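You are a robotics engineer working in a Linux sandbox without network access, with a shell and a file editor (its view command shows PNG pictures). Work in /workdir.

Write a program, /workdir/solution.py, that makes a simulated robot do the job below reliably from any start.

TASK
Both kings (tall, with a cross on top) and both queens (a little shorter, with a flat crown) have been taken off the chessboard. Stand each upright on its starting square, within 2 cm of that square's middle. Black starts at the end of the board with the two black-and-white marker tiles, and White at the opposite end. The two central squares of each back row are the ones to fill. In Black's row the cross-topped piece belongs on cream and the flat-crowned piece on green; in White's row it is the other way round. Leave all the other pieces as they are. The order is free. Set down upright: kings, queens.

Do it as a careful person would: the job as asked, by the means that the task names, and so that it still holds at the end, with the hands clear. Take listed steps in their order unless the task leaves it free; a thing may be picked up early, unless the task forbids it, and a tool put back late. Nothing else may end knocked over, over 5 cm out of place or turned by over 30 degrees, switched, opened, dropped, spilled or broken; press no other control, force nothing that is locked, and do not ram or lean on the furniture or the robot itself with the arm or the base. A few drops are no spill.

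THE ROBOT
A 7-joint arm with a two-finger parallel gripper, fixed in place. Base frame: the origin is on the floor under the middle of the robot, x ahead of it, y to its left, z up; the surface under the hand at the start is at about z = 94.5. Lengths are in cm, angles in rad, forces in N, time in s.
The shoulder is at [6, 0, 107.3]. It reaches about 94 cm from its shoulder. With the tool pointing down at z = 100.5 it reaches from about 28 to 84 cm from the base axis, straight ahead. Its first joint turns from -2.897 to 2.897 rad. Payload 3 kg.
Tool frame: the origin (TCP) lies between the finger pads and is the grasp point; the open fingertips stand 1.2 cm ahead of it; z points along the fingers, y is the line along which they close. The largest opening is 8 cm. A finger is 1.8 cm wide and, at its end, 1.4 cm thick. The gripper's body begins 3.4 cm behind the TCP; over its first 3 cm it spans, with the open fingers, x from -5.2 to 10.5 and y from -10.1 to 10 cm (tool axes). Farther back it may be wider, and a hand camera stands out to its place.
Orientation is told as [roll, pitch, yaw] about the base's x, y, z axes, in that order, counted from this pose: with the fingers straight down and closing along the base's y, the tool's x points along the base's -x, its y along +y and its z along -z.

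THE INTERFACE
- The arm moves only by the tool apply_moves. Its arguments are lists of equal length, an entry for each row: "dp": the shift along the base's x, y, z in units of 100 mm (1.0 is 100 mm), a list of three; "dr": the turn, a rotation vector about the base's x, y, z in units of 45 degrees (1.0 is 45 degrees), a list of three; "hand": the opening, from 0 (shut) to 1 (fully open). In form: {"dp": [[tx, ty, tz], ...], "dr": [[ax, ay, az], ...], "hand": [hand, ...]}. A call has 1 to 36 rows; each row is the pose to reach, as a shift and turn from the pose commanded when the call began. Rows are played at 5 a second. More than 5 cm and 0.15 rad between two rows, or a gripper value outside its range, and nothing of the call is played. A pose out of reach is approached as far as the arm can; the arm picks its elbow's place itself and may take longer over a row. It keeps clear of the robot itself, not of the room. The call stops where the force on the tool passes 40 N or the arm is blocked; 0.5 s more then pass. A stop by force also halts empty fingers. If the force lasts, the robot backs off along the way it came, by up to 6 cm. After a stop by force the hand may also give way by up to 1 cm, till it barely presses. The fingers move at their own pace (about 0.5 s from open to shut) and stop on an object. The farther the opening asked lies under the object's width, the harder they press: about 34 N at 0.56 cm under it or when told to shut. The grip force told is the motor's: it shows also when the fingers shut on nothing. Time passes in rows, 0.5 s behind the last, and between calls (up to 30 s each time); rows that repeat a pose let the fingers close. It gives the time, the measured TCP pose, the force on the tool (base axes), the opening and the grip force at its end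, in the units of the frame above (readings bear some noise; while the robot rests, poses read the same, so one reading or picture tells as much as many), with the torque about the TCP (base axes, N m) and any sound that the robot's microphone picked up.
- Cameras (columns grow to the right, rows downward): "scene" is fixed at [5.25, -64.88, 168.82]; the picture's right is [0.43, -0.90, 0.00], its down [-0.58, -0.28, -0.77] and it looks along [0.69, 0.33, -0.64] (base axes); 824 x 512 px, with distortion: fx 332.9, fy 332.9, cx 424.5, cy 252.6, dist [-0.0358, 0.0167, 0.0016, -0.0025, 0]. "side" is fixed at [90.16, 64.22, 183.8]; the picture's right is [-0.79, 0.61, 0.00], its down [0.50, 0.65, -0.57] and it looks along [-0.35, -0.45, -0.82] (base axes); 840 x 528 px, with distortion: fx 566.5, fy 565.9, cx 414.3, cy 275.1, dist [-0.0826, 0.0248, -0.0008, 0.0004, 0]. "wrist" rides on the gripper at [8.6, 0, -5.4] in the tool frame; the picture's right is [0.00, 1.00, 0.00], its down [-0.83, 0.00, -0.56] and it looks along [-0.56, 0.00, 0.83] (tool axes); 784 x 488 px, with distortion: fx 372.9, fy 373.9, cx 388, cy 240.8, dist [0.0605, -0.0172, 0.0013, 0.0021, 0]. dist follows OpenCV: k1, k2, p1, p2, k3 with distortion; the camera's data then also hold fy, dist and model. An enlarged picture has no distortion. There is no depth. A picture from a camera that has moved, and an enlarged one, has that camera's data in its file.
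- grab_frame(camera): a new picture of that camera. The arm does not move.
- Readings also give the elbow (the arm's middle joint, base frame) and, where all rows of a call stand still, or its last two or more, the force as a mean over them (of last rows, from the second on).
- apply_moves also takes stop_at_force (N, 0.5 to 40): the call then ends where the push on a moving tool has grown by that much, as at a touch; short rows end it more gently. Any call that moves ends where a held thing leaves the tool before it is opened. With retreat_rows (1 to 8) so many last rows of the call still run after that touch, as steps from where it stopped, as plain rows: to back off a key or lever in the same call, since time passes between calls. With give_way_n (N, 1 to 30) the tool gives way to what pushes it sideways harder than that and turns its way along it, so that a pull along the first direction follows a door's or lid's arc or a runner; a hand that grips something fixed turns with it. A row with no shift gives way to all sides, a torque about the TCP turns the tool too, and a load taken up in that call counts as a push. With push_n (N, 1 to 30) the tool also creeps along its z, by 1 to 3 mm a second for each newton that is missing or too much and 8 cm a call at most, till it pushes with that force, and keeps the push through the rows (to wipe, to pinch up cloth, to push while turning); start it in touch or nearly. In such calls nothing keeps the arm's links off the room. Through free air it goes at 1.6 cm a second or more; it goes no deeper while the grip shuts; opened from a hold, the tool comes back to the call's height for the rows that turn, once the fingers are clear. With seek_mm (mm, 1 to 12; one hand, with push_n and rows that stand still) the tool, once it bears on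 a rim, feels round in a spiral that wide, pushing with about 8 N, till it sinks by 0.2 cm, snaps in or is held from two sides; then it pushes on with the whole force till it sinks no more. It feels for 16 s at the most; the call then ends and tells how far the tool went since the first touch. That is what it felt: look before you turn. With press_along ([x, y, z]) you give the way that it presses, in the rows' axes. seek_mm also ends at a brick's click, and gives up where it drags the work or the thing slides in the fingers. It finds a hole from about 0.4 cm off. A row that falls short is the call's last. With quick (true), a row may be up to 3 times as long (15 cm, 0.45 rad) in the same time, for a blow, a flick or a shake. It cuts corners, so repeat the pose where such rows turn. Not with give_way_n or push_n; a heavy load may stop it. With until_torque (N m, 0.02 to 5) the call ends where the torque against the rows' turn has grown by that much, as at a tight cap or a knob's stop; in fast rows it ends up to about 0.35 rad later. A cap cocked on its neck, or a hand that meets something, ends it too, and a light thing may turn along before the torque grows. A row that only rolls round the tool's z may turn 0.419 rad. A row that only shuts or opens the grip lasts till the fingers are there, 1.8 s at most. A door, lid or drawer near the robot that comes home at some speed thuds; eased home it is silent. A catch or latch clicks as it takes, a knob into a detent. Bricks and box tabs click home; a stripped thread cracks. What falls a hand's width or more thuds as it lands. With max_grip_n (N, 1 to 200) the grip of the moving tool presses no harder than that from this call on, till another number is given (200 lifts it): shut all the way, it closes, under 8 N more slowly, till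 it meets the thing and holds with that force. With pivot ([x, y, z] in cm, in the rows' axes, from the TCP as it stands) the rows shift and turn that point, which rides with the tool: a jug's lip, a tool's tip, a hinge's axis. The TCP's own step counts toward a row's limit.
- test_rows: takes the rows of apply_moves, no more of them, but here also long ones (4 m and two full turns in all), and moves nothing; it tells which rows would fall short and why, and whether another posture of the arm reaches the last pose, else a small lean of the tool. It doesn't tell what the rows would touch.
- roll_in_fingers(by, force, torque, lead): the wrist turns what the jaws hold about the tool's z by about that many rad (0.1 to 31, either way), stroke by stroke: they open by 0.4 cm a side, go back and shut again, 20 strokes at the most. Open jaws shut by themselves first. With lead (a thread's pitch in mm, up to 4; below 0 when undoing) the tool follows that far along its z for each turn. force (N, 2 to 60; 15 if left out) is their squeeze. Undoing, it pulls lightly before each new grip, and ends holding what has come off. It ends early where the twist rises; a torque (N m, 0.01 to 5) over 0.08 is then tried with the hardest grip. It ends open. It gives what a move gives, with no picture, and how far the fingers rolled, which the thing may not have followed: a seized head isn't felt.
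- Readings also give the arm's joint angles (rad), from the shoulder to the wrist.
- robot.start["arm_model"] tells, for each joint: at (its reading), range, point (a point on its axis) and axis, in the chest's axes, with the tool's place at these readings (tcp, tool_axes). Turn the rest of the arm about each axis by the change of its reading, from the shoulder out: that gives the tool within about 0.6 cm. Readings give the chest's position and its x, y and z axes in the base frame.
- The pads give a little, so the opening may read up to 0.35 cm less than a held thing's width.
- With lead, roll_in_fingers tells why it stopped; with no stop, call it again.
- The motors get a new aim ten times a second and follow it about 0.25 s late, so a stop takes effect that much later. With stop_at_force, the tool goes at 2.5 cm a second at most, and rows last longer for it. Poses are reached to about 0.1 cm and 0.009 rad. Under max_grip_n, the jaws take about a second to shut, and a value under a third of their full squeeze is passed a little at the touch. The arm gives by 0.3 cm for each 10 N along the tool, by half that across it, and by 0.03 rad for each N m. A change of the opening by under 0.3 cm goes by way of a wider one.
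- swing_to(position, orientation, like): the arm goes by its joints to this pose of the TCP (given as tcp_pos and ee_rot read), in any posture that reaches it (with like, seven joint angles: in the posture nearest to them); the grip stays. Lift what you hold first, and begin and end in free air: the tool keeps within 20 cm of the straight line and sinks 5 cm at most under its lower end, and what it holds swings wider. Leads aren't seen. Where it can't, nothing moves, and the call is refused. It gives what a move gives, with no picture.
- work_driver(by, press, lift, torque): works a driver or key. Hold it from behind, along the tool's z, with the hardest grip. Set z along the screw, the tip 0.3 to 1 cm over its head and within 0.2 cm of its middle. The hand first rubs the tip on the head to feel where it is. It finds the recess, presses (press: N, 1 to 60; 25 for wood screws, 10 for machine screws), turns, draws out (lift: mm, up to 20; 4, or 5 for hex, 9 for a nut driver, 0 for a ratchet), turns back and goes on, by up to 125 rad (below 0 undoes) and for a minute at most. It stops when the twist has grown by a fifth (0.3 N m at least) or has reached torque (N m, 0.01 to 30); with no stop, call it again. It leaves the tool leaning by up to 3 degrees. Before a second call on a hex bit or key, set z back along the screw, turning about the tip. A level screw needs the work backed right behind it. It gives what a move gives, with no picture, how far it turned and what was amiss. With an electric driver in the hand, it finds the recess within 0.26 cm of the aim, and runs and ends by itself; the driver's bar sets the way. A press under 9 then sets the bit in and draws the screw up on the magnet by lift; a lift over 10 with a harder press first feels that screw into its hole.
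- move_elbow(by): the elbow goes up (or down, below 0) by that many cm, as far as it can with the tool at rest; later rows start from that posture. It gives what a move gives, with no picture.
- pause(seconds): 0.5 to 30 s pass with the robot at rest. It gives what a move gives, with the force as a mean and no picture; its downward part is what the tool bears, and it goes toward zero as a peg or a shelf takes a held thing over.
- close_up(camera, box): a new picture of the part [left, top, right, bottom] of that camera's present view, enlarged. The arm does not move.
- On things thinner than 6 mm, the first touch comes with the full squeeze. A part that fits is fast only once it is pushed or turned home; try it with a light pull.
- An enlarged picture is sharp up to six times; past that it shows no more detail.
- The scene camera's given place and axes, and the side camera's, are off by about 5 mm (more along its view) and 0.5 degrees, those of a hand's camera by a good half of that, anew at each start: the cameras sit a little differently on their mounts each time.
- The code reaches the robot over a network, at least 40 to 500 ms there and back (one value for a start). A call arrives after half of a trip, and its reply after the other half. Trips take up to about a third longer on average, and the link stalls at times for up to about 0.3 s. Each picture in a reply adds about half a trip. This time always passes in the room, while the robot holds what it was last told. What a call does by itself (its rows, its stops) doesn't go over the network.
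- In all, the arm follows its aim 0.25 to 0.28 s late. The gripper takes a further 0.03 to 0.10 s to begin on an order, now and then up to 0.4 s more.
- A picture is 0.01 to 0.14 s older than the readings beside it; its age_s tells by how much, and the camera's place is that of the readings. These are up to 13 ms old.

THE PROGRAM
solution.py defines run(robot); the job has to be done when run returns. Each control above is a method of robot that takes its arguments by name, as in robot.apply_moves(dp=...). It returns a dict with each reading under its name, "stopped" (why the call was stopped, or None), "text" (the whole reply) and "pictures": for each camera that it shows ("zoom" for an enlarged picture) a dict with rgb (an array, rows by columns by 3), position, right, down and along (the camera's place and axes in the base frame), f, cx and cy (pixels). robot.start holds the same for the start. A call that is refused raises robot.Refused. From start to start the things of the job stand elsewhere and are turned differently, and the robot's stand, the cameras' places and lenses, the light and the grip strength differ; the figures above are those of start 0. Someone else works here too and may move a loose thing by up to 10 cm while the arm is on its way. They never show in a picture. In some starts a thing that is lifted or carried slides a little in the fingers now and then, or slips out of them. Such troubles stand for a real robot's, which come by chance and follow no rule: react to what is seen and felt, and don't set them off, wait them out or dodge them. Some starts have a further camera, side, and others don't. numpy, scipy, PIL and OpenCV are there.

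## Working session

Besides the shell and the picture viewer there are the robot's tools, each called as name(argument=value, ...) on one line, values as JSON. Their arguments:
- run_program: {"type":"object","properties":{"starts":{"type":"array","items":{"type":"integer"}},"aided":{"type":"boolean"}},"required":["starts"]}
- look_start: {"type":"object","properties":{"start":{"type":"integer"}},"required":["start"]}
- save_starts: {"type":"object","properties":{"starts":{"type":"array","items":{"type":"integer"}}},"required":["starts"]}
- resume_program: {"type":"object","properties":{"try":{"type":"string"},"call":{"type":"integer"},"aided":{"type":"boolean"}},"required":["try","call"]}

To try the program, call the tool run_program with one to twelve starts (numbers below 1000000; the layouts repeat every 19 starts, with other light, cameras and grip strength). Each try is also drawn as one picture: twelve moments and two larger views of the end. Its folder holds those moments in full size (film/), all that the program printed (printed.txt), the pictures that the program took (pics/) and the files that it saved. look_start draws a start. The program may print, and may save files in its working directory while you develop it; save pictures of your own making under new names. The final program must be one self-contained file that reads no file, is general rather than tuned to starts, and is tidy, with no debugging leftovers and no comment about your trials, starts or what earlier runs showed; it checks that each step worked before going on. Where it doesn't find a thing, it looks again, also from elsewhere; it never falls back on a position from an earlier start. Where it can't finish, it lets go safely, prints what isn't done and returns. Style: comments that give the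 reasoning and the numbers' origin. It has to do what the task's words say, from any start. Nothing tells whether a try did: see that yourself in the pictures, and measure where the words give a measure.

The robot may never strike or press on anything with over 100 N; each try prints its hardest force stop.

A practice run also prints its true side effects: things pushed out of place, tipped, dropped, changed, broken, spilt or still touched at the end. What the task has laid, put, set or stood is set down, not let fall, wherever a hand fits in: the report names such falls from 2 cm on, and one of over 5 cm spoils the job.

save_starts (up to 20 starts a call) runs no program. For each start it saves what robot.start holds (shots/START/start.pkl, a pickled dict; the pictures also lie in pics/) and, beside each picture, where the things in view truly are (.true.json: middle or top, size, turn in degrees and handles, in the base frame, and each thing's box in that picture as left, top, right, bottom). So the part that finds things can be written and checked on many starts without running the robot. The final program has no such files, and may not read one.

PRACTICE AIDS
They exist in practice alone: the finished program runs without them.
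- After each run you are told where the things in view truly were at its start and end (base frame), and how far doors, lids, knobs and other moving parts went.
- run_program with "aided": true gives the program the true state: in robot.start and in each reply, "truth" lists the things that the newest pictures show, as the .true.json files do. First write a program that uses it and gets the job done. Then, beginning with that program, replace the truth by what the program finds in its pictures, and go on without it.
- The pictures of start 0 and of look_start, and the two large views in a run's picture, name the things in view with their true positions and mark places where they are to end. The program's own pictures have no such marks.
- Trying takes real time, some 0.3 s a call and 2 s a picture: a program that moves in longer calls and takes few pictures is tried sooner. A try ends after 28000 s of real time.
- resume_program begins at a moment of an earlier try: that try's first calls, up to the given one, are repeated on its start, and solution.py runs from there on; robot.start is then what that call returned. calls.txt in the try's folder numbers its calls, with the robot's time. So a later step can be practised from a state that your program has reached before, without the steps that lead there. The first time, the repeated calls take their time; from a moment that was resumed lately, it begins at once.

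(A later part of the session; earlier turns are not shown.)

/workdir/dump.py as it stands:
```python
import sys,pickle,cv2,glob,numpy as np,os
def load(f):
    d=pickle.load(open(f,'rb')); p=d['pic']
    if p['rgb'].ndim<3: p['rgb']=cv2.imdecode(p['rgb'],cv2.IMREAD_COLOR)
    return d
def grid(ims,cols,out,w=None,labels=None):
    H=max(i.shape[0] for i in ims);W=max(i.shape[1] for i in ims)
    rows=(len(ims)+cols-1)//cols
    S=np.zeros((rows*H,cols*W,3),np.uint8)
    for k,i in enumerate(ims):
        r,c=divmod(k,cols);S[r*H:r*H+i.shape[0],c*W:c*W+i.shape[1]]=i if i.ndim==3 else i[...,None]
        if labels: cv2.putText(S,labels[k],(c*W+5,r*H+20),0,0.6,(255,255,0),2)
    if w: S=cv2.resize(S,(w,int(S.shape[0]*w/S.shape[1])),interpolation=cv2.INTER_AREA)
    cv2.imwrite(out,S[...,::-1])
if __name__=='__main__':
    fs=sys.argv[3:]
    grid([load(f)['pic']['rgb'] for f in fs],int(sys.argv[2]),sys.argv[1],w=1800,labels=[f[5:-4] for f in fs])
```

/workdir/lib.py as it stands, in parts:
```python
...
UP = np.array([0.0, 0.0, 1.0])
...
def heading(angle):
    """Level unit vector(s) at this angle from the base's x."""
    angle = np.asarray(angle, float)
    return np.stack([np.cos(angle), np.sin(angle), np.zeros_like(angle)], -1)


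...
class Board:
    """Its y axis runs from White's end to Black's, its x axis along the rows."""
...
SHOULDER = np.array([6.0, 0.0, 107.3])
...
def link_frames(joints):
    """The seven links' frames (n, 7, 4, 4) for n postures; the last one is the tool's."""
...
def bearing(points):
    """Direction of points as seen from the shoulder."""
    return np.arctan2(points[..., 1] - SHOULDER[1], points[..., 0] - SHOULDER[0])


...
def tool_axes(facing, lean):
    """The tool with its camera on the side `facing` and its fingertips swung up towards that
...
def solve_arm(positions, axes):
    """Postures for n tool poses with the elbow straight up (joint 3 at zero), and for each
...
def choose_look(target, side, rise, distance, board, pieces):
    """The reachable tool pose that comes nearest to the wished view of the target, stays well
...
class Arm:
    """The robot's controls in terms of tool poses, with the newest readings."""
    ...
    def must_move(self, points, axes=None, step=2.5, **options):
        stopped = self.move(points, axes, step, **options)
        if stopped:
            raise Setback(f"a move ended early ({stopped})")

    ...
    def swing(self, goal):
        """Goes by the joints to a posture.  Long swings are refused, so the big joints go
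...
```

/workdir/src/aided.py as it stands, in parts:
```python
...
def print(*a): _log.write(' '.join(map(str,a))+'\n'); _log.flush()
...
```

run_program(starts=[1,3,4,5,6,8,9,10,11,12,13,15], aided=true)

```text
start 1: the program ran to its end; ended at 196 s after 122 calls; force stops 0; side effects: none; picture: runs/009_start1/film.png
truly, at the start (base frame, cm): chess king middle [96.2, -7.1, 99.3], turned 94.0 degrees; square e8 top [55.6, 52.8, 98.1], turned 1.0 degrees; chess queen middle [79.3, -0.8, 98.8], turned 68.0 degrees; square d8 top [51.7, 52.7, 98.1], turned 1.0 degrees; chess king middle [68.4, 1.8, 99.3], turned 110.0 degrees; square e1 top [56.1, 25.3, 98.1], turned 1.0 degrees; chess queen middle [32.9, -6.2, 98.8], turned 88.0 degrees; square d1 top [52.2, 25.2, 98.1], turned 1.0 degrees; chess knight middle [44.1, 25.2, 101.9], turned 150.0 degrees; chess rook middle [40.4, 25.0, 101.7], turned -118.0 degrees; chess bishop middle [48.4, 25.2, 102.0], turned -179.0 degrees; chess pawn middle [40.3, 29.1, 101.1], turned -74.0 degrees; chess pawn middle [44.4, 29.0, 101.1], turned -176.0 degrees; chess pawn middle [48.2, 29.1, 101.1], turned -2.0 degrees; chess bishop middle [60.0, 25.4, 102.0], turned 81.0 degrees; chess pawn middle [60.1, 29.3, 101.1], turned -169.0 degrees
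truly, at the end (base frame, cm): chess king middle [55.6, 52.8, 102.9], turned 15.0 degrees; square e8 top [55.6, 52.8, 98.1], turned 1.0 degrees; chess queen middle [51.8, 52.6, 102.4], turned -167.0 degrees; square d8 top [51.7, 52.7, 98.1], turned 1.0 degrees; chess king middle [56.3, 25.3, 102.9], turned 90.0 degrees; square e1 top [56.1, 25.3, 98.1], turned 1.0 degrees; chess queen middle [52.2, 25.1, 102.4], turned -21.0 degrees; square d1 top [52.2, 25.2, 98.1], turned 1.0 degrees; chess knight middle [44.1, 25.2, 101.9], turned 150.0 degrees; chess pawn middle [48.2, 29.1, 101.1], turned -2.0 degrees; chess pawn middle [44.4, 29.0, 101.1], turned -176.0 degrees; chess bishop middle [48.4, 25.2, 102.0], turned -179.0 degrees; chess pawn middle [52.1, 37.1, 101.1], turned -26.0 degrees; chess pawn middle [48.0, 41.0, 101.1], turned -27.0 degrees; chess pawn middle [40.3, 29.1, 101.1], turned -74.0 degrees; chess rook middle [40.4, 25.0, 101.7], turned -118.0 degrees
truly, parts that move: top drawer slides from 0 (shut) to 300 (open) mm: 0 at the start, 0 to 0 on the way, 0 at the end; clock start key slides from 0 (shut) to 2 (open) mm: -0 at the start, -0 to -0 on the way, -0 at the end; clock lever turns from -4 (shut) to 4 (open) degrees: -3.5 at the start, -3.5 to -3.5 on the way, -3.5 at the end; clock reset key slides from 0 (shut) to 2 (open) mm: -0 at the start, -0 to -0 on the way, -0 at the end; spray bottle trigger turns from 0 (shut) to 20 (open) degrees: -0 at the start, -0 to -0 on the way, -0 at the end

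start 3: the program ran to its end; ended at 164 s after 106 calls; force stops 0; side effects: none; picture: runs/009_start3/film.png
truly, at the start (base frame, cm): chess king middle [75.5, -7.0, 99.3], turned 91.0 degrees; square e8 top [50.1, 47.8, 98.1], turned 1.0 degrees; chess queen middle [67.8, -17.1, 98.8], turned 123.0 degrees; square d8 top [46.2, 47.7, 98.1], turned 1.0 degrees; chess king middle [65.8, 4.2, 99.3], turned -89.0 degrees; square e1 top [50.6, 20.3, 98.1], turned 1.0 degrees; chess queen middle [35.3, -14.7, 98.8], turned -142.0 degrees; square d1 top [46.7, 20.2, 98.1], turned 1.0 degrees
truly, at the end (base frame, cm): chess king middle [50.2, 47.8, 102.9], turned 54.0 degrees; square e8 top [50.1, 47.8, 98.1], turned 1.0 degrees; chess queen middle [46.1, 47.7, 102.4], turned -96.0 degrees; square d8 top [46.2, 47.7, 98.1], turned 1.0 degrees; chess king middle [50.6, 20.4, 102.9], turned -158.0 degrees; square e1 top [50.6, 20.3, 98.1], turned 1.0 degrees; chess queen middle [46.7, 20.1, 102.4], turned -164.0 degrees; square d1 top [46.7, 20.2, 98.1], turned 1.0 degrees; chess knight middle [38.6, 20.2, 101.9], turned 150.0 degrees; chess pawn middle [42.7, 24.1, 101.1], turned -2.0 degrees; chess pawn middle [38.9, 24.0, 101.1], turned -176.0 degrees; chess bishop middle [42.9, 20.2, 102.0], turned -179.0 degrees; chess pawn middle [46.6, 32.1, 101.1], turned -26.0 degrees; chess pawn middle [42.5, 36.0, 101.1], turned -27.0 degrees; chess pawn middle [34.8, 24.1, 101.1], turned -74.0 degrees; chess rook middle [34.9, 20.0, 101.7], turned -118.0 degrees
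truly, parts that move: clock lever turns from -4 (shut) to 4 (open) degrees: -3.5 at the start, -3.5 to -3.5 on the way, -3.5 at the end

start 4: the program ran to its end; ended at 157 s after 122 calls; force stops 0; side effects: none; picture: runs/009_start4/film.png
truly, at the start (base frame, cm): chess king middle [65.9, -59.0, 99.3], turned 161.0 degrees; square e8 top [80.3, -19.8, 98.1], turned -44.0 degrees; chess queen middle [61.3, -68.9, 98.8], turned 48.0 degrees; square d8 top [77.5, -17.1, 98.1], turned -44.0 degrees; chess king middle [32.5, -27.3, 99.3], turned 130.0 degrees; square e1 top [61.2, -39.6, 98.1], turned -44.0 degrees; chess queen middle [15.3, -32.0, 98.8], turned -67.0 degrees; square d1 top [58.4, -36.9, 98.1], turned -44.0 degrees; chess pawn middle [66.3, -11.8, 101.1], turned -61.0 degrees; chess rook middle [69.0, -8.8, 101.7], turned 45.0 degrees; chess pawn middle [52.7, -25.8, 101.1], turned -119.0 degrees; chess rook middle [50.0, -28.7, 101.7], turned -163.0 degrees; chess pawn middle [69.3, -14.6, 101.1], turned 159.0 degrees; chess knight middle [71.9, -11.9, 101.9], turned -95.0 degrees; chess pawn middle [55.6, -28.7, 101.1], turned 139.0 degrees; chess knight middle [52.6, -31.2, 101.9], turned 105.0 degrees
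truly, at the end (base frame, cm): chess king middle [80.1, -19.8, 102.9], turned -175.0 degrees; square e8 top [80.3, -19.8, 98.1], turned -44.0 degrees; chess queen middle [61.3, -68.9, 98.8], turned 48.0 degrees; square d8 top [77.5, -17.1, 98.1], turned -44.0 degrees; chess king middle [32.5, -27.3, 99.3], turned 130.0 degrees; square e1 top [61.2, -39.6, 98.1], turned -44.0 degrees; chess queen middle [58.3, -37.0, 102.4], turned -87.0 degrees; square d1 top [58.4, -36.9, 98.1], turned -44.0 degrees; chess pawn middle [66.6, -22.8, 101.1], turned -72.0 degrees; chess pawn middle [66.7, -28.4, 101.1], turned -71.0 degrees; chess pawn middle [55.6, -28.7, 101.1], turned 139.0 degrees; chess pawn middle [58.4, -31.3, 101.1], turned -47.0 degrees; chess knight middle [52.6, -31.2, 101.9], turned 105.0 degrees; chess pawn middle [52.7, -25.8, 101.1], turned -119.0 degrees; chess bishop middle [55.7, -34.2, 102.0], turned 136.0 degrees; chess rook middle [50.0, -28.7, 101.7], turned -163.0 degrees
truly, parts that move: clock lever turns from -4 (shut) to 4 (open) degrees: -3.5 at the start, -3.5 to -3.5 on the way, -3.5 at the end; clock start key slides from 0 (shut) to 2 (open) mm: -0 at the start, -0 to -0 on the way, -0 at the end

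start 5: the program ran to its end; ended at 93 s after 88 calls; force stops 0; side effects: none; picture: runs/009_start5/film.png
truly, at the start (base frame, cm): chess king middle [57.1, -63.8, 99.3], turned 147.0 degrees; square e8 top [81.5, -14.0, 98.1], turned -44.0 degrees; chess queen middle [68.7, -54.3, 98.8], turned 59.0 degrees; square d8 top [78.7, -11.3, 98.1], turned -44.0 degrees; chess king middle [24.2, -36.9, 99.3], turned -65.0 degrees; square e1 top [62.4, -33.7, 98.1], turned -44.0 degrees; chess queen middle [29.8, -28.9, 98.8], turned -137.0 degrees; square d1 top [59.6, -31.0, 98.1], turned -44.0 degrees; chess rook middle [51.2, -22.9, 101.7], turned -163.0 degrees; chess pawn middle [53.9, -19.9, 101.1], turned -119.0 degrees; chess knight middle [53.8, -25.3, 101.9], turned 105.0 degrees; chess pawn middle [56.8, -22.8, 101.1], turned 139.0 degrees; chess bishop middle [56.9, -28.3, 102.0], turned 136.0 degrees; chess pawn middle [59.6, -25.5, 101.1], turned -47.0 degrees; chess pawn middle [67.8, -16.9, 101.1], turned -72.0 degrees; chess pawn middle [67.9, -22.6, 101.1], turned -71.0 degrees
truly, at the end (base frame, cm): chess king middle [57.1, -63.8, 99.3], turned 147.0 degrees; square e8 top [81.5, -14.0, 98.1], turned -44.0 degrees; chess queen middle [68.7, -54.3, 98.8], turned 59.0 degrees; square d8 top [78.7, -11.3, 98.1], turned -44.0 degrees; chess king middle [24.2, -36.9, 99.3], turned -65.0 degrees; square e1 top [62.4, -33.7, 98.1], turned -44.0 degrees; chess queen middle [29.8, -28.9, 98.8], turned -137.0 degrees; square d1 top [59.6, -31.0, 98.1], turned -44.0 degrees; chess pawn middle [56.8, -22.8, 101.1], turned 139.0 degrees; chess pawn middle [67.8, -16.9, 101.1], turned -72.0 degrees; chess pawn middle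 [59.6, -25.5, 101.1], turned -47.0 degrees; chess pawn middle [67.9, -22.6, 101.1], turned -71.0 degrees; chess knight middle [53.8, -25.3, 101.9], turned 105.0 degrees; chess bishop middle [56.9, -28.3, 102.0], turned 136.0 degrees; chess pawn middle [53.9, -19.9, 101.1], turned -119.0 degrees; chess rook middle [51.2, -22.9, 101.7], turned -163.0 degrees

start 6: the program ran to its end; ended at 185 s after 103 calls; force stops 0; side effects: none; picture: runs/009_start6/film.png
truly, at the start (base frame, cm): chess king middle [85.8, -2.9, 99.3], turned 93.0 degrees; square e8 top [61.5, 37.8, 98.1], turned 1.0 degrees; chess queen middle [91.5, -3.8, 98.8], turned -90.0 degrees; square d8 top [57.6, 37.7, 98.1], turned 1.0 degrees; chess king middle [82.0, -10.2, 99.3], turned 141.0 degrees; square e1 top [62.0, 10.3, 98.1], turned 1.0 degrees; chess queen middle [55.0, -5.0, 98.8], turned 0.0 degrees; square d1 top [58.1, 10.2, 98.1], turned 1.0 degrees; chess knight middle [50.0, 10.2, 101.9], turned 150.0 degrees; chess rook middle [46.3, 10.0, 101.7], turned -118.0 degrees; chess bishop middle [54.3, 10.2, 102.0], turned -179.0 degrees
truly, at the end (base frame, cm): chess king middle [61.5, 37.7, 102.9], turned 137.0 degrees; square e8 top [61.5, 37.8, 98.1], turned 1.0 degrees; chess queen middle [57.6, 37.7, 102.4], turned -68.0 degrees; square d8 top [57.6, 37.7, 98.1], turned 1.0 degrees; chess king middle [62.0, 10.2, 102.9], turned -20.0 degrees; square e1 top [62.0, 10.3, 98.1], turned 1.0 degrees; chess queen middle [58.1, 10.2, 102.4], turned -57.0 degrees; square d1 top [58.1, 10.2, 98.1], turned 1.0 degrees; chess pawn middle [53.9, 26.0, 101.1], turned -27.0 degrees; chess pawn middle [50.3, 14.0, 101.1], turned -176.0 degrees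; chess pawn middle [58.0, 22.1, 101.1], turned -26.0 degrees; chess pawn middle [54.1, 14.1, 101.1], turned -2.0 degrees; chess knight middle [50.0, 10.2, 101.9], turned 150.0 degrees; chess pawn middle [46.2, 14.1, 101.1], turned -74.0 degrees; chess bishop middle [54.3, 10.2, 102.0], turned -179.0 degrees; chess rook middle [46.3, 10.0, 101.7], turned -118.0 degrees
truly, parts that move: clock start key slides from 0 (shut) to 2 (open) mm: -0 at the start, -0 to -0 on the way, -0 at the end; clock lever turns from -4 (shut) to 4 (open) degrees: -3.5 at the start, -3.5 to -3.5 on the way, -3.5 at the end

start 8: the program crashed; ended at 19 s after 18 calls; force stops 0; side effects: none; picture: runs/009_start8/film.png
truly, at the start (base frame, cm): chess king middle [61.3, -60.3, 99.3], turned 56.0 degrees; square e8 top [75.1, -7.5, 98.1], turned -44.0 degrees; chess queen middle [70.9, -61.1, 98.8], turned 131.0 degrees; square d8 top [72.3, -4.8, 98.1], turned -44.0 degrees; chess king middle [52.2, -52.9, 99.3], turned 144.0 degrees; square e1 top [56.0, -27.3, 98.1], turned -44.0 degrees; chess queen middle [24.0, -48.4, 98.8], turned -28.0 degrees; square d1 top [53.2, -24.5, 98.1], turned -44.0 degrees; chess pawn middle [47.5, -13.4, 101.1], turned -119.0 degrees; chess rook middle [44.7, -16.4, 101.7], turned -163.0 degrees; chess pawn middle [61.0, 0.6, 101.1], turned -61.0 degrees; chess knight middle [47.4, -18.9, 101.9], turned 105.0 degrees; chess pawn middle [50.4, -16.4, 101.1], turned 139.0 degrees; chess rook middle [63.7, 3.5, 101.7], turned 45.0 degrees; chess pawn middle [64.1, -2.3, 101.1], turned 159.0 degrees; chess pawn middle [61.4, -10.5, 101.1], turned -72.0 degrees
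truly, at the end (base frame, cm): chess king middle [61.3, -60.3, 99.3], turned 56.0 degrees; chess queen middle [70.9, -61.1, 98.8], turned 131.0 degrees; square d8 top [72.3, -4.8, 98.1], turned -44.0 degrees; chess king middle [52.2, -52.9, 99.3], turned 144.0 degrees; square e1 top [56.0, -27.3, 98.1], turned -44.0 degrees; chess queen middle [24.0, -48.4, 98.8], turned -28.0 degrees; square d1 top [53.2, -24.5, 98.1], turned -44.0 degrees
Traceback (most recent call last):
  File "solution.py", line 580, in run
    mid=np.mean(list(sq.values()),0);d=sq['d8']+sq['e8']-sq['d1']-sq['e1']
                                                ~~^^^^^^
KeyError: 'e8'

start 9: the program ran to its end; ended at 172 s after 114 calls; force stops 0; side effects: white king tipped; picture: runs/009_start9/film.png
truly, at the start (base frame, cm): chess king middle [91.1, -9.4, 99.3], turned -177.0 degrees; square e8 top [52.8, 42.8, 98.1], turned 1.0 degrees; chess queen middle [52.4, -6.7, 98.8], turned 157.0 degrees; square d8 top [48.9, 42.7, 98.1], turned 1.0 degrees; chess king middle [55.7, 2.8, 99.3], turned 95.0 degrees; square e1 top [53.3, 15.3, 98.1], turned 1.0 degrees; chess queen middle [59.2, -2.8, 98.8], turned -66.0 degrees; square d1 top [49.4, 15.2, 98.1], turned 1.0 degrees; chess knight middle [57.2, 23.3, 101.9], turned 60.0 degrees; chess pawn middle [49.3, 27.1, 101.1], turned -26.0 degrees; chess pawn middle [53.2, 27.0, 101.1], turned 58.0 degrees; chess bishop middle [45.6, 15.2, 102.0], turned -179.0 degrees; chess pawn middle [45.4, 19.1, 101.1], turned -2.0 degrees; chess knight middle [41.3, 15.2, 101.9], turned 150.0 degrees; chess bishop middle [57.2, 15.4, 102.0], turned 81.0 degrees; chess pawn middle [57.3, 19.3, 101.1], turned -169.0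 degrees
truly, at the end (base frame, cm): chess king middle [52.8, 42.7, 102.9], turned 118.0 degrees; square e8 top [52.8, 42.8, 98.1], turned 1.0 degrees; chess queen middle [48.8, 42.7, 102.4], turned -59.0 degrees; square d8 top [48.9, 42.7, 98.1], turned 1.0 degrees; chess king middle [52.1, -2.0, 95.7], turned 149.0 degrees; square e1 top [53.3, 15.3, 98.1], turned 1.0 degrees; chess queen middle [49.2, 14.6, 102.5], turned -139.0 degrees; square d1 top [49.4, 15.2, 98.1], turned 1.0 degrees; chess pawn middle [45.4, 19.1, 101.1], turned -2.0 degrees; chess knight middle [41.3, 15.2, 101.9], turned 150.0 degrees; chess pawn middle [41.6, 19.0, 101.1], turned -176.0 degrees; chess pawn middle [49.3, 27.1, 101.1], turned -26.0 degrees; chess bishop middle [45.6, 15.2, 102.0], turned -179.0 degrees; chess pawn middle [45.2, 31.0, 101.1], turned -27.0 degrees; chess pawn middle [37.5, 19.1, 101.1], turned -74.0 degrees; chess rook middle [37.6, 15.0, 101.7], turned -118.0 degrees
truly, parts that move: clock start key slides from 0 (shut) to 2 (open) mm: -0 at the start, -0 to -0 on the way, -0 at the end; clock lever turns from -4 (shut) to 4 (open) degrees: -3.5 at the start, -3.5 to -3.5 on the way, -3.5 at the end; clock reset key slides from 0 (shut) to 2 (open) mm: -0 at the start, -0 to -0 on the way, -0 at the end

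start 10: the program ran to its end; ended at 201 s after 109 calls; force stops 0; side effects: black queen tipped; picture: runs/009_start10/film.png
truly, at the start (base frame, cm): chess king middle [75.0, -7.1, 99.3], turned 36.0 degrees; square e8 top [53.6, 42.8, 98.1], turned 1.0 degrees; chess queen middle [79.0, -0.3, 98.8], turned 91.0 degrees; square d8 top [49.7, 42.7, 98.1], turned 1.0 degrees; chess king middle [62.0, -7.0, 99.3], turned -176.0 degrees; square e1 top [54.1, 15.3, 98.1], turned 1.0 degrees; chess queen middle [48.2, -5.8, 98.8], turned -150.0 degrees; square d1 top [50.2, 15.2, 98.1], turned 1.0 degrees; chess bishop middle [46.4, 15.2, 102.0], turned -179.0 degrees; chess knight middle [42.1, 15.2, 101.9], turned 150.0 degrees; chess bishop middle [58.0, 15.4, 102.0], turned 81.0 degrees; chess rook middle [38.4, 15.0, 101.7], turned -118.0 degrees; chess rook middle [65.7, 15.5, 101.7], turned -70.0 degrees; chess pawn middle [46.2, 19.1, 101.1], turned -2.0 degrees; chess pawn middle [58.1, 19.3, 101.1], turned -169.0 degrees; chess pawn middle [42.4, 19.0, 101.1], turned -176.0 degrees
truly, at the end (base frame, cm): chess king middle [53.6, 42.8, 102.9], turned -171.0 degrees; square e8 top [53.6, 42.8, 98.1], turned 1.0 degrees; chess queen middle [86.2, -1.9, 95.9], turned 76.0 degrees; square d8 top [49.7, 42.7, 98.1], turned 1.0 degrees; chess king middle [54.1, 15.2, 102.9], turned 165.0 degrees; square e1 top [54.1, 15.3, 98.1], turned 1.0 degrees; chess queen middle [50.3, 15.2, 102.4], turned 163.0 degrees; square d1 top [50.2, 15.2, 98.1], turned 1.0 degrees; chess pawn middle [46.2, 19.1, 101.1], turned -2.0 degrees; chess pawn middle [42.4, 19.0, 101.1], turned -176.0 degrees; chess knight middle [42.1, 15.2, 101.9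], turned 150.0 degrees; chess pawn middle [50.1, 27.1, 101.1], turned -26.0 degrees; chess bishop middle [46.4, 15.2, 102.0], turned -179.0 degrees; chess pawn middle [46.0, 31.0, 101.1], turned -27.0 degrees; chess pawn middle [38.3, 19.1, 101.1], turned -74.0 degrees; chess rook middle [38.4, 15.0, 101.7], turned -118.0 degrees
truly, parts that move: top drawer slides from 0 (shut) to 300 (open) mm: 0 at the start, 0 to 0 on the way, 0 at the end; clock start key slides from 0 (shut) to 2 (open) mm: -0 at the start, -0 to -0 on the way, -0 at the end; clock lever turns from -4 (shut) to 4 (open) degrees: -3.5 at the start, -3.5 to -3.5 on the way, -3.5 at the end

start 11: the program ran to its end; ended at 156 s after 102 calls; force stops 0; side effects: none; picture: runs/009_start11/film.png
truly, at the start (base frame, cm): chess king middle [77.4, 9.5, 99.3], turned 175.0 degrees; square e8 top [73.3, 47.8, 98.1], turned 1.0 degrees; chess queen middle [81.0, -14.8, 98.8], turned -10.0 degrees; square d8 top [69.4, 47.7, 98.1], turned 1.0 degrees; chess king middle [83.8, -2.6, 99.3], turned -89.0 degrees; square e1 top [73.8, 20.3, 98.1], turned 1.0 degrees; chess queen middle [53.7, 0.7, 98.8], turned -92.0 degrees; square d1 top [69.9, 20.2, 98.1], turned 1.0 degrees; chess rook middle [58.1, 20.0, 101.7], turned -118.0 degrees; chess knight middle [61.8, 20.2, 101.9], turned 150.0 degrees; chess pawn middle [58.0, 24.1, 101.1], turned -74.0 degrees; chess bishop middle [66.1, 20.2, 102.0], turned -179.0 degrees; chess pawn middle [62.1, 24.0, 101.1], turned -176.0 degrees; chess pawn middle [65.9, 24.1, 101.1], turned -2.0 degrees
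truly, at the end (base frame, cm): chess king middle [73.4, 47.8, 102.9], turned 163.0 degrees; square e8 top [73.3, 47.8, 98.1], turned 1.0 degrees; chess queen middle [69.5, 47.6, 102.4], turned 46.0 degrees; square d8 top [69.4, 47.7, 98.1], turned 1.0 degrees; chess king middle [73.8, 20.3, 102.9], turned -101.0 degrees; square e1 top [73.8, 20.3, 98.1], turned 1.0 degrees; chess queen middle [69.9, 20.2, 102.4], turned -136.0 degrees; square d1 top [69.9, 20.2, 98.1], turned 1.0 degrees; chess pawn middle [62.1, 24.0, 101.1], turned -176.0 degrees; chess pawn middle [65.9, 24.1, 101.1], turned -2.0 degrees; chess pawn middle [65.7, 36.0, 101.1], turned -27.0 degrees; chess pawn middle [69.8, 32.1, 101.1], turned -26.0 degrees; chess knight middle [61.8, 20.2, 101.9], turned 150.0 degrees; chess bishop middle [66.1, 20.2, 102.0], turned -179.0 degrees; chess pawn middle [58.0, 24.1, 101.1], turned -74.0 degrees; chess rook middle [58.1, 20.0, 101.7], turned -118.0 degrees
truly, parts that move: clock start key slides from 0 (shut) to 2 (open) mm: -0 at the start, -0 to -0 on the way, -0 at the end; clock reset key slides from 0 (shut) to 2 (open) mm: -0 at the start, -0 to -0 on the way, -0 at the end; clock lever turns from -4 (shut) to 4 (open) degrees: -3.5 at the start, -3.5 to -3.5 on the way, -3.5 at the end

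start 12: the program ran to its end; ended at 189 s after 120 calls; force stops 0; side effects: none; picture: runs/009_start12/film.png
truly, at the start (base frame, cm): chess king middle [92.3, -3.0, 99.3], turned 64.0 degrees; square e8 top [56.3, 52.8, 98.1], turned 1.0 degrees; chess queen middle [74.0, 10.0, 98.8], turned 0.0 degrees; square d8 top [52.4, 52.7, 98.1], turned 1.0 degrees; chess king middle [56.6, -13.4, 99.3], turned 61.0 degrees; square e1 top [56.8, 25.3, 98.1], turned 1.0 degrees; chess queen middle [37.8, -6.1, 98.8], turned -177.0 degrees; square d1 top [52.9, 25.2, 98.1], turned 1.0 degrees; top drawer middle [49.2, -13.6, 80.8], slid to 0.0 (shut 0.0, open 30.0)
truly, at the end (base frame, cm): chess king middle [56.1, 52.7, 102.9], turned -10.0 degrees; square e8 top [56.3, 52.8, 98.1], turned 1.0 degrees; chess queen middle [52.3, 52.7, 102.4], turned 131.0 degrees; square d8 top [52.4, 52.7, 98.1], turned 1.0 degrees; chess king middle [56.9, 25.2, 102.9], turned 42.0 degrees; square e1 top [56.8, 25.3, 98.1], turned 1.0 degrees; chess queen middle [52.8, 25.3, 102.4], turned 148.0 degrees; square d1 top [52.9, 25.2, 98.1], turned 1.0 degrees; chess knight middle [44.8, 25.2, 101.9], turned 150.0 degrees; chess pawn middle [48.9, 29.1, 101.1], turned -2.0 degrees; chess pawn middle [45.1, 29.0, 101.1], turned -176.0 degrees; chess bishop middle [49.1, 25.2, 102.0], turned -179.0 degrees; chess pawn middle [52.8, 37.1, 101.1], turned -26.0 degrees; chess pawn middle [48.7, 41.0, 101.1], turned -27.0 degrees; chess pawn middle [41.0, 29.1, 101.1], turned -74.0 degrees; chess rook middle [41.1, 25.0, 101.7], turned -118.0 degrees
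truly, parts that move: top drawer slides from 0 (shut) to 300 (open) mm: 0 at the start, 0 to 0 on the way, 0 at the end; clock start key slides from 0 (shut) to 2 (open) mm: -0 at the start, -0 to -0 on the way, -0 at the end; clock lever turns from -4 (shut) to 4 (open) degrees: -3.5 at the start, -3.5 to -3.5 on the way, -3.5 at the end

start 13: the program ran to its end; ended at 183 s after 108 calls; force stops 0; side effects: none; picture: runs/009_start13/film.png
truly, at the start (base frame, cm): chess king middle [98.1, -5.5, 99.3], turned 155.0 degrees; square e8 top [75.5, 52.8, 98.1], turned 1.0 degrees; chess queen middle [54.4, -0.1, 98.8], turned 91.0 degrees; square d8 top [71.6, 52.7, 98.1], turned 1.0 degrees; chess king middle [74.6, 2.2, 99.3], turned 126.0 degrees; square e1 top [76.0, 25.3, 98.1], turned 1.0 degrees; chess queen middle [51.1, 6.4, 98.8], turned 0.0 degrees; square d1 top [72.1, 25.2, 98.1], turned 1.0 degrees; chess rook middle [60.3, 25.0, 101.7], turned -118.0 degrees; chess knight middle [64.0, 25.2, 101.9], turned 150.0 degrees; chess pawn middle [60.2, 29.1, 101.1], turned -74.0 degrees; chess bishop middle [68.3, 25.2, 102.0], turned -179.0 degrees; chess pawn middle [64.3, 29.0, 101.1], turned -176.0 degrees
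truly, at the end (base frame, cm): chess king middle [75.6, 52.6, 102.9], turned -173.0 degrees; square e8 top [75.5, 52.8, 98.1], turned 1.0 degrees; chess queen middle [71.5, 52.7, 102.4], turned 170.0 degrees; square d8 top [71.6, 52.7, 98.1], turned 1.0 degrees; chess king middle [76.1, 25.3, 102.9], turned -97.0 degrees; square e1 top [76.0, 25.3, 98.1], turned 1.0 degrees; chess queen middle [72.2, 25.3, 102.4], turned -91.0 degrees; square d1 top [72.1, 25.2, 98.1], turned 1.0 degrees; chess knight middle [64.0, 25.2, 101.9], turned 150.0 degrees; chess pawn middle [64.3, 29.0, 101.1], turned -176.0 degrees; chess pawn middle [60.2, 29.1, 101.1], turned -74.0 degrees; chess rook middle [60.3, 25.0, 101.7], turned -118.0 degrees; chess pawn middle [68.1, 29.1, 101.1], turned -2.0 degrees; chess bishop middle [68.3, 25.2, 102.0], turned -179.0 degrees; chess pawn middle [67.9, 41.0, 101.1], turned -27.0 degrees; chess pawn middle [72.0, 37.1, 101.1], turned -26.0 degrees
truly, parts that move: top drawer slides from 0 (shut) to 300 (open) mm: 0 at the start, 0 to 0 on the way, 0 at the end; clock start key slides from 0 (shut) to 2 (open) mm: -0 at the start, -0 to -0 on the way, -0 at the end; clock reset key slides from 0 (shut) to 2 (open) mm: -0 at the start, -0 to -0 on the way, -0 at the end; clock lever turns from -4 (shut) to 4 (open) degrees: -3.5 at the start, -3.5 to -3.5 on the way, -3.5 at the end

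start 15: the program ran to its end; ended at 200 s after 126 calls; force stops 0; side effects: none; picture: runs/009_start15/film.png
truly, at the start (base frame, cm): chess king middle [71.4, 28.6, 99.3], turned -76.0 degrees; square e8 top [57.2, -47.0, 98.1], turned 136.0 degrees; chess queen middle [72.9, 1.3, 98.8], turned -42.0 degrees; square d8 top [60.0, -49.7, 98.1], turned 136.0 degrees; chess king middle [76.2, 6.2, 99.3], turned -1.0 degrees; square e1 top [76.3, -27.2, 98.1], turned 136.0 degrees; chess queen middle [91.9, -21.2, 98.8], turned 135.0 degrees; square d1 top [79.1, -30.0, 98.1], turned 136.0 degrees; clock lever middle [45.3, 21.3, 100.5], turned to -3.5 degrees (shut -4.0, open 4.0); clock start key middle [49.6, 24.0, 97.9], slid to -0.0 (shut 0.0, open 0.2); clock reset key middle [48.0, 25.5, 97.9], slid to -0.0 (shut 0.0, open 0.2); chess clock middle [46.3, 22.3, 97.1], turned 135.0 degrees; wooden tray middle [32.0, 33.8, 97.0], turned 135.0 degrees
truly, at the end (base frame, cm): chess king middle [57.1, -46.9, 102.9], turned 172.0 degrees; square e8 top [57.2, -47.0, 98.1], turned 136.0 degrees; chess queen middle [60.0, -49.6, 102.4], turned -85.0 degrees; square d8 top [60.0, -49.7, 98.1], turned 136.0 degrees; chess king middle [76.2, -27.2, 102.9], turned 63.0 degrees; square e1 top [76.3, -27.2, 98.1], turned 136.0 degrees; chess queen middle [79.2, -30.0, 102.4], turned 119.0 degrees; square d1 top [79.1, -30.0, 98.1], turned 136.0 degrees; chess knight middle [67.9, -30.1, 101.9], turned -165.0 degrees; chess pawn middle [68.1, -35.6, 101.1], turned -167.0 degrees; chess pawn middle [54.2, -38.8, 101.1], turned 154.0 degrees; chess pawn middle [57.1, -41.5, 101.1], turned 77.0 degrees; chess knight middle [51.4, -41.4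, 101.9], turned 100.0 degrees; chess pawn middle [51.5, -35.9, 101.1], turned 101.0 degrees; chess bishop middle [54.4, -44.1, 102.0], turned -105.0 degrees; chess pawn middle [60.1, -44.2, 101.1], turned 48.0 degrees
truly, parts that move: clock lever turns from -4 (shut) to 4 (open) degrees: -3.5 at the start, -3.5 to -3.5 on the way, -3.5 at the end; clock start key slides from 0 (shut) to 2 (open) mm: -0 at the start, -0 to -0 on the way, -0 at the end; clock reset key slides from 0 (shut) to 2 (open) mm: -0 at the start, -0 to -0 on the way, -0 at the end; submit key slides from 0 (shut) to 1 (open) mm: -0 at the start, -0 to -0 on the way, -0 at the end; new game key slides from 0 (shut) to 1 (open) mm: -0 at the start, -0 to -0 on the way, -0 at the end; console power button slides from 0 (shut) to 2 (open) mm: -0 at the start, -0 to -0 on the way, -0 at the end
```

```bash
cd /workdir && for s in 4 5; do echo == $s; grep -E "SETBACK|MOVED|->|!" runs/009_start$s/log.txt | grep -v "changed by as much" | cut -c1-230 | head -8; done; for s in 9 10; do echo == $s; grep -B7 -A3 SETBACK runs/009_start$s/log.txt | cut -c1-200; done
cat > slides.py <<'EOF'
import sys,re,glob
for f in sorted(glob.glob(sys.argv[1]+'/log.txt')):
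    g=None;out=[]
    for l in open(f):
        m=re.match(r'\s+(grip|held|high|hover|low|touch) \d+ ([\d.]+) .* w ([\d.]+) (\w+) .*tilt (\d+) rel \[(.*)\]',l)
        if not m: continue
        rel=[float(x) for x in m[6].split()]
        if m[1]=='grip': g=rel; tl=int(m[5]); continue
        if max(abs(a-b) for a,b in zip(rel,g))>0.35 or abs(int(m[5])-tl)>2: out.append((m[1],m[2],m[4],'w',m[3],[round(a-b,1) for a,b in zip(rel,g)],'tilt',m[5])); g=rel; tl=int(m[5])
    print(f[5:-8],out)
EOF
python3 slides.py 'runs/009*'
```

```text
== 4
white queen [ 15.3 -32.   94.5] -> [ 58.4 -36.9  98.1] h 7.95 lean 0 room 6.7 2.0 plan s 10.0
   MOVED white queen [ 15.3 -32.   94.5] {'name': 'chess queen', 'centre': [58.3, -37.0, 102.4], 'size': [3.2, 3.2, 8.6], 'yaw': -87.0, 'tilt': 0, 'foot_top_z': [98.1, 106.7]}
black king [ 65.9 -59.   94.5] -> [ 80.3 -19.8  98.1] h 7.2 lean 20 room 1.9 1.3 plan s 5.0
   MOVED black king [ 65.9 -59.   94.5] {'name': 'chess king', 'centre': [80.1, -19.8, 102.9], 'size': [3.2, 3.2, 9.7], 'yaw': -175.0, 'tilt': 0, 'foot_top_z': [98.1, 107.8]}
SETBACK a swing was refused (it found no way there; nothing moved)
SETBACK a swing was refused (it found no way there; nothing moved)
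SETBACK a swing was refused (it found no way there; nothing moved)
SETBACK a swing was refused (it found no way there; nothing moved)
== 5
SETBACK a swing was refused (it found no way there; nothing moved)
SETBACK a swing was refused (it found no way there; nothing moved)
SETBACK a swing was refused (it found no way there; nothing moved)
SETBACK a swing was refused (it found no way there; nothing moved)
SETBACK a swing was refused (it found no way there; nothing moved)
SETBACK a swing was refused (it found no way there; nothing moved)
SETBACK a swing was refused (it found no way there; nothing moved)
SETBACK a swing was refused (it found no way there; nothing moved)
== 9
   MOVED black queen [52.4 -6.7 94.5] {'name': 'chess queen', 'centre': [48.8, 42.7, 102.4], 'size': [3.2, 3.2, 8.6], 'yaw': -59.0, 'tilt': 0, 'foot_top_z': [98.1, 106.7]}
white king [55.7  2.8 94.5] -> [53.3 15.3 98.1] h 7.2 lean 0 room 6.0 1.5 plan s 6.5
   near 64 98.5 [ 55.75   2.76 107.36] err [ 0.05 -0.04  0.16] q3 -0.03 w 4.01 king [55.7, 2.8, 99.3] tilt 0 rel [-0.   0.1  8.1]
   grip 66 101.9 [ 55.65   2.79 101.73] err [-0.05 -0.01  0.03] q3 -0.031 w 1.72 king [55.7, 2.8, 99.4] tilt 0 rel [-0.  -0.   2.3]
   held 68 103.5 [ 55.63   2.87 107.27] err [-0.07  0.07  0.07] q3 -0.03 w 1.72 king [55.7, 2.9, 104.9] tilt 0 rel [-0.  -0.1  2.4]
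   high 69 105.0 [ 55.76   2.74 116.31] err [ 0.06 -0.06  0.01] q3 -0.03 w 0.0 queen [49.2, 14.6, 102.5] tilt 4 rel [-10.3   8.9  13.8]
     ! 70 swing_to 105.9 [55.73, 2.92, 116.26] w 0.0 ['stopped: the held thing left the tool; the commanded pose is now the measured one']
SETBACK a swing ended early (the held thing left the tool; the commanded pose is now the measured one)
   setback 71 105.9 [ 55.73   2.92 116.26] err [0. 0. 0.] q3 -0.028 w 0.0 queen [49.2, 14.6, 102.5] tilt 4 rel [-10.    8.9  13.7]
   MOVED white king [55.7  2.8 94.5] {'name': 'chess king', 'centre': [52.1, -2.0, 95.7], 'size': [3.2, 3.2, 9.7], 'yaw': 149.0, 'tilt': 95, 'foot_top_z': [93.0, 98.4]}
black king [91.1 -9.4 94.5] -> [71.6 -7.2 94.5] h 7.2 lean 25 room 5.7 5.7 plan s 5.7
== 10
   touch 75 146.0 [ 53.64  42.82 105.3 ] err [0. 0. 0.] q3 0.056 w 1.69 king [53.6, 42.8, 103.0] tilt 0 rel [-0.   0.   2.3]
   left 78 150.4 [ 53.56  42.79 116.23] err [-0.05  0.   -0.07] q3 0.073 w 3.98 king [53.6, 42.8, 102.9] tilt 0 rel [ 0.   0.  13.3]
   MOVED black king [75.  -7.1 94.5] {'name': 'chess king', 'centre': [53.6, 42.8, 102.9], 'size': [3.2, 3.2, 9.7], 'yaw': -171.0, 'tilt': 0, 'foot_top_z': [98.1, 107.8]}
black queen [79.  -0.3 94.5] -> [49.7 42.7 98.1] h 7.95 lean 0 room 6.7 1.6 plan s 6.2
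   near 84 162.3 [ 79.07  -0.38 107.87] err [ 0.07 -0.08 -0.08] q3 0.028 w 3.98 queen [79.0, -0.3, 98.8] tilt 0 rel [-0.   0.1  9.1]
   grip 86 166.9 [ 79.04  -0.37 102.38] err [ 0.04 -0.07 -0.07] q3 0.03 w 2.12 queen [79.0, -0.3, 98.8] tilt 1 rel [-0.   0.1  3.6]
     ! 87 apply_moves 169.2 [78.99, -0.3, 108.07] w 0.01 ['stopped in row 5: the held thing left the tool; the commanded pose is now the measured one']
SETBACK a move ended early (stopped in row 5: the held thing left the tool; the commanded pose is now the measured one)
   setback 88 169.2 [ 78.99  -0.3  108.07] err [0. 0. 0.] q3 0.031 w 0.01 queen [79.1, -0.4, 98.8] tilt 0 rel [-0.  -0.1  9.3]
black queen [79.1 -0.4 94.5] -> [49.7 42.7 98.1] h 7.95 lean 0 room 6.8 1.6 plan s 4.5
   near 97 183.2 [ 79.13  -0.47 107.94] err [ 0.03 -0.07 -0.01] q3 0.054 w 3.99 queen [79.1, -0.4, 98.8] tilt 0 rel [-0.   0.1  9.1]
   grip 99 187.8 [ 79.08  -0.41 102.46] err [-0.02 -0.01  0.01] q3 0.005 w 2.08 queen [79.1, -0.4, 98.8] tilt 0 rel [-0.  -0.   3.7]
   held 101 189.8 [ 79.1   -0.33 107.95] err [0.   0.07 0.  ] q3 0.007 w 2.08 queen [79.1, -0.3, 104.3] tilt 0 rel [-0.   0.   3.7]
   high 102 192.1 [ 79.13  -0.4  117.02] err [ 0.03  0.   -0.03] q3 0.009 w 0.0 queen [86.2, -1.9, 95.9] tilt 94 rel [-3.9 -6.  21.1]
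     ! 103 swing_to 193.2 [79.11, -0.4, 116.99] w 0.0 ['stopped: the held thing left the tool; the commanded pose is now the measured one']
SETBACK a swing ended early (the held thing left the tool; the commanded pose is now the measured one)
   setback 104 193.2 [ 79.11  -0.4  116.99] err [0. 0. 0.] q3 0.009 w 0.0 queen [86.2, -1.9, 95.9] tilt 94 rel [-3.9 -6.1 21.1]
   MOVED black queen [79.1 -0.4 94.5] {'name': 'chess queen', 'centre': [86.2, -1.9, 95.9], 'size': [3.2, 3.2, 8.6], 'yaw': 76.0, 'tilt': 94, 'foot_top_z': [93.6, 98.1]}
[('black king', np.float64(0.02)), ('black queen', np.float64(57.83)), ('white king', np.float64(0.08)), ('white queen', np.float64(0.12))]
009_start1 []
009_start10 [('high', '192.1', 'queen', 'w', '0.0', [-3.9, -6.0, 17.4], 'tilt', '94')]
009_start11 []
009_start12 []
009_start13 []
009_start15 []
009_start3 []
009_start4 [('high', '93.2', 'king', 'w', '1.65', [-0.7, 0.2, 1.7], 'tilt', '2')]
009_start5 []
009_start6 []
009_start8 []
009_start9 [('held', '47.7', 'queen', 'w', '2.03', [0.1, -0.1, 1.0], 'tilt', '2'), ('hover', '52.4', 'queen', 'w', '2.06', [-0.1, -0.3, -0.1], 'tilt', '6'), ('high', '105.0', 'queen', 'w', '0.0', [-10.3, 8.9, 11.5], 'tilt', '4')]
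```

```bash
cd /workdir && cat src/a_head.py src/b_geom.py src/d_plan.py src/e_arm.py > lib.py; cat > t1.py <<'EOF'
from lib import *
from dump import load
import glob
np.set_printoptions(precision=2,suppress=True,linewidth=150)
for s,foot in ((5,(24.2,-36.9)),(5,(29.8,-28.9)),(4,(32.5,-27.3))):
    fs=sorted(glob.glob(f'runs/009_start{s}/s*setback*.pkl'))
    d=load(fs[0]); print(fs[0],d['position'],d['joints'])
    sq={t['name'][7:]:np.array(t['top']) for t in load(f'runs/009_start{s}/s008_board.pkl')['truth'] if t['name'].startswith('square')}
    mid=np.mean(list(sq.values()),0);dd=sq['d8']+sq['e8']-sq['d1']-sq['e1']
    board=Board(mid,np.arctan2(dd[1],dd[0])-np.pi/2)
    f=np.array([*foot,94.5])
    p,a=choose_look(f+4.5*UP,bearing(f)+np.pi,np.radians(46),27,board,[])
    q,ok=solve_arm(p,a); print(p,q,np.degrees(np.arctan2(a[2,0],-a[2,2])))
    print(link_frames(np.linspace(d['joints'],q[0],5))[:,6,:3,3])
EOF
python3 t1.py; ls runs/009_start5 | head -20 | tr '\n' ' '; sed -n 28,40p runs/009_start5/calls.txt | cut -c1-200
```

```text
runs/009_start5/s011_setback.pkl [ 64.66 -20.5  122.4 ] [-0.39 -0.14  0.05  2.1   0.01  0.51 -3.15]
[ 20.06 -28.52 114.6 ] [[-1.11 -0.9   0.    2.68  0.    1.19  0.  ]] -9.999999999999988
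[[ 64.68 -20.38 122.37]
 [ 53.25 -27.55 121.78]
 [ 41.25 -31.1  120.24]
 [ 29.86 -31.22 117.81]
 [ 20.06 -28.52 114.6 ]]
runs/009_start5/s011_setback.pkl [ 64.66 -20.5  122.4 ] [-0.39 -0.14  0.05  2.1   0.01  0.51 -3.15]
[ 26.68 -20.09 114.6 ] [[-0.72 -1.    0.    2.72 -0.09  1.27  0.53]] -9.999999999999988
[[ 64.68 -20.38 122.37]
 [ 54.94 -22.55 122.17]
 [ 45.   -23.15 120.74]
 [ 35.41 -22.26 118.16]
 [ 26.68 -20.09 114.6 ]]
runs/009_start4/s021_setback.pkl [ 80.39 -19.83 107.15] [-0.23  0.56  0.    1.36 -0.24  0.94 -2.43]
[ 25.99 -20.59 114.6 ] [[-0.8  -1.03  0.    2.74 -0.    1.25  0.  ]] -9.999999999999988
[[ 80.4  -19.84 107.18]
 [ 66.88 -26.02 116.15]
 [ 51.55 -27.61 120.53]
 [ 37.18 -25.22 119.89]
 [ 25.99 -20.59 114.6 ]]
calls.txt film film.png log.txt pics printed.txt s000_survey.pkl s001_survey.pkl s002_survey.pkl s003_survey.pkl s004_survey.pkl s005_survey.pkl s006_survey.pkl s007_survey.pkl s008_board.pkl s009_board.pkl s010_board.pkl s011_setback.pkl s012_setback2.pkl s013_setback.pkl 28 37.2 s grab_frame
29 39.2 s grab_frame
30 40.5 s apply_moves
31 41.7 s apply_moves
32 41.8 s grab_frame
33 43.7 s grab_frame
34 45.0 s apply_moves
35 46.0 s apply_moves
36 46.1 s grab_frame
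37 48.0 s grab_frame
38 49.3 s apply_moves
39 50.5 s apply_moves
40 50.6 s grab_frame
```

```bash
cd /workdir && cat > exp1.py <<'EOF'

_log=open('log.txt','w')
def print(*a): _log.write(' '.join(map(str,a))+'\n'); _log.flush()
def run(robot):
    np.set_printoptions(precision=2,suppress=True,linewidth=150)
    arm=Arm(robot)
    arm.must_move([[*arm.position[:2],130]],step=4)
    az=np.radians(-50)
    def pose(r,z,f,lean): return SHOULDER*[1,1,0]+r*heading(az)+z*UP,tool_axes(az+np.radians(f),np.radians(lean))
    for z in (114.6,125):
      for f,lean in ((180,-10),(180,0),(135,0),(90,0),(0,0),(0,-10)):
        res=[]
        q,ok=solve_arm(*pose(42,z,f,lean))
        try: arm.swing(q[0])
        except Setback as e: print('home refused',f,lean,e,arm.joints,q); continue
        for r in (36,33,31,29,27,25,23):
            p,a=pose(r,z,f,lean); q,ok=solve_arm(p,a)
            if not ok[0]: res.append(f'{r}:noik'); break
            try: arm.swing(q[0]); res.append(f'{r}:ok')
            except Setback as e:
                t=robot.test_rows(dp=[((p-arm.aim[0])/10).tolist()],dr=[[0,0,0]],hand=[1.0])
                res.append(f'{r}:REF {q[0]} {t["text"][:200]}'); break
        print(z,f,lean,res)
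    arm.swing(np.array([-0.39,-0.14,0.05,2.1,0.01,0.51,-3.15]))
    for goal in ([-0.72,-1.,0.,2.72,-0.09,1.27,0.53],[-0.72,-0.5,0.,2.4,-0.09,1.27,0.53],[-0.72,-0.5,0.,2.4,-0.09,1.27,-1.3]):
        try: arm.swing(np.array(goal)); print(goal,'ok',arm.joints); arm.swing(np.array([-0.39,-0.14,0.05,2.1,0.01,0.51,-3.15]))
        except Setback as e: print(goal,e)
EOF
cat lib.py exp1.py > solution.py
```

```text
(no output)
```

run_program(starts=[5], aided=true)

```text
start 5: the program ran to its end; ended at 102 s after 85 calls; force stops 0; side effects: none; picture: runs/010_start5/film.png
truly, at the start (base frame, cm): chess king middle [57.1, -63.8, 99.3], turned 147.0 degrees; square e8 top [81.5, -14.0, 98.1], turned -44.0 degrees; chess queen middle [68.7, -54.3, 98.8], turned 59.0 degrees; square d8 top [78.7, -11.3, 98.1], turned -44.0 degrees; chess king middle [24.2, -36.9, 99.3], turned -65.0 degrees; square e1 top [62.4, -33.7, 98.1], turned -44.0 degrees; chess queen middle [29.8, -28.9, 98.8], turned -137.0 degrees; square d1 top [59.6, -31.0, 98.1], turned -44.0 degrees; chess rook middle [51.2, -22.9, 101.7], turned -163.0 degrees; chess pawn middle [53.9, -19.9, 101.1], turned -119.0 degrees; chess knight middle [53.8, -25.3, 101.9], turned 105.0 degrees; chess pawn middle [56.8, -22.8, 101.1], turned 139.0 degrees; chess bishop middle [56.9, -28.3, 102.0], turned 136.0 degrees; chess pawn middle [59.6, -25.5, 101.1], turned -47.0 degrees; chess pawn middle [67.8, -16.9, 101.1], turned -72.0 degrees; chess pawn middle [67.9, -22.6, 101.1], turned -71.0 degrees
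truly, at the end (base frame, cm): chess king middle [57.1, -63.8, 99.3], turned 147.0 degrees; square e8 top [81.5, -14.0, 98.1], turned -44.0 degrees; chess queen middle [68.7, -54.3, 98.8], turned 59.0 degrees; square d8 top [78.7, -11.3, 98.1], turned -44.0 degrees; chess king middle [24.2, -36.9, 99.3], turned -65.0 degrees; square e1 top [62.4, -33.7, 98.1], turned -44.0 degrees; chess queen middle [29.8, -28.9, 98.8], turned -137.0 degrees; square d1 top [59.6, -31.0, 98.1], turned -44.0 degrees; chess pawn middle [67.9, -22.6, 101.1], turned -71.0 degrees; chess pawn middle [67.8, -16.9, 101.1], turned -72.0 degrees; chess pawn middle [59.6, -25.5, 101.1], turned -47.0 degrees; chess pawn middle [70.7, -25.4, 101.1], turned 13.0 degrees; chess pawn middle [56.8, -22.8, 101.1], turned 139.0 degrees; chess bishop middle [56.9, -28.3, 102.0], turned 136.0 degrees; chess knight middle [53.8, -25.3, 101.9], turned 105.0 degrees; chess knight middle [70.9, -30.8, 101.9], turned 15.0 degrees
truly, parts that move: top drawer slides from 0 (shut) to 300 (open) mm: 0 at the start, 0 to 0 on the way, 0 at the end
```

```bash
cd /workdir && cat runs/010_start5/log.txt
```

```text
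114.6 180 -10 ['36:ok', '33:REF [-0.87 -0.86  0.    2.66 -0.    1.17  0.  ] every row is in reach']
114.6 180 0 ['36:ok', '33:ok', '31:ok', '29:REF [-0.87 -0.88  0.    2.62  0.    1.4   0.  ] every row is in reach']
114.6 135 0 ['36:ok', '33:ok', '31:ok', '29:REF [-0.87 -0.88  0.    2.62  0.    1.4   0.79] every row is in reach']
114.6 90 0 ['36:ok', '33:ok', '31:ok', '29:REF [-0.87 -0.88  0.    2.62  0.    1.4   1.57] every row is in reach']
114.6 0 0 ['36:ok', '33:ok', '31:ok', '29:REF [-0.87 -0.88  0.    2.62  0.    1.4  -3.14] every row is in reach']
114.6 0 -10 ['36:ok', '33:ok', '31:ok', '29:ok', '27:ok', '25:REF [-0.87 -0.89  0.    2.6   0.    1.61 -3.14] every row is in reach']
125 180 -10 ['36:ok', '33:ok', '31:REF [-0.87 -0.88  0.    2.41 -0.    1.45  0.  ] every row is in reach']
125 180 0 ['36:ok', '33:ok', '31:ok', '29:ok', '27:REF [-0.87 -0.88  0.    2.36  0.    1.67  0.  ] every row is in reach']
125 135 0 ['36:ok', '33:ok', '31:ok', '29:ok', '27:REF [-0.87 -0.88  0.    2.36  0.    1.67  0.79] every row is in reach']
125 90 0 ['36:ok', '33:ok', '31:ok', '29:ok', '27:REF [-0.87 -0.88  0.    2.36  0.    1.67  1.57] every row is in reach']
125 0 0 ['36:ok', '33:ok', '31:ok', '29:ok', '27:REF [-0.87 -0.88  0.    2.36  0.    1.67 -3.14] every row is in reach']
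125 0 -10 ['36:ok', '33:ok', '31:ok', '29:ok', '27:ok', '25:ok', '23:REF [-0.87 -0.88  0.    2.32  0.    1.87 -3.14] every row is in reach']
[-0.72, -1.0, 0.0, 2.72, -0.09, 1.27, 0.53] a swing was refused (it found no way there; nothing moved)
[-0.72, -0.5, 0.0, 2.4, -0.09, 1.27, 0.53] ok [-0.72 -0.5  -0.    2.4  -0.09  1.27  0.53]
[-0.72, -0.5, 0.0, 2.4, -0.09, 1.27, -1.3] ok [-0.75 -0.5   0.02  2.4  -0.07  1.27 -1.31]
```

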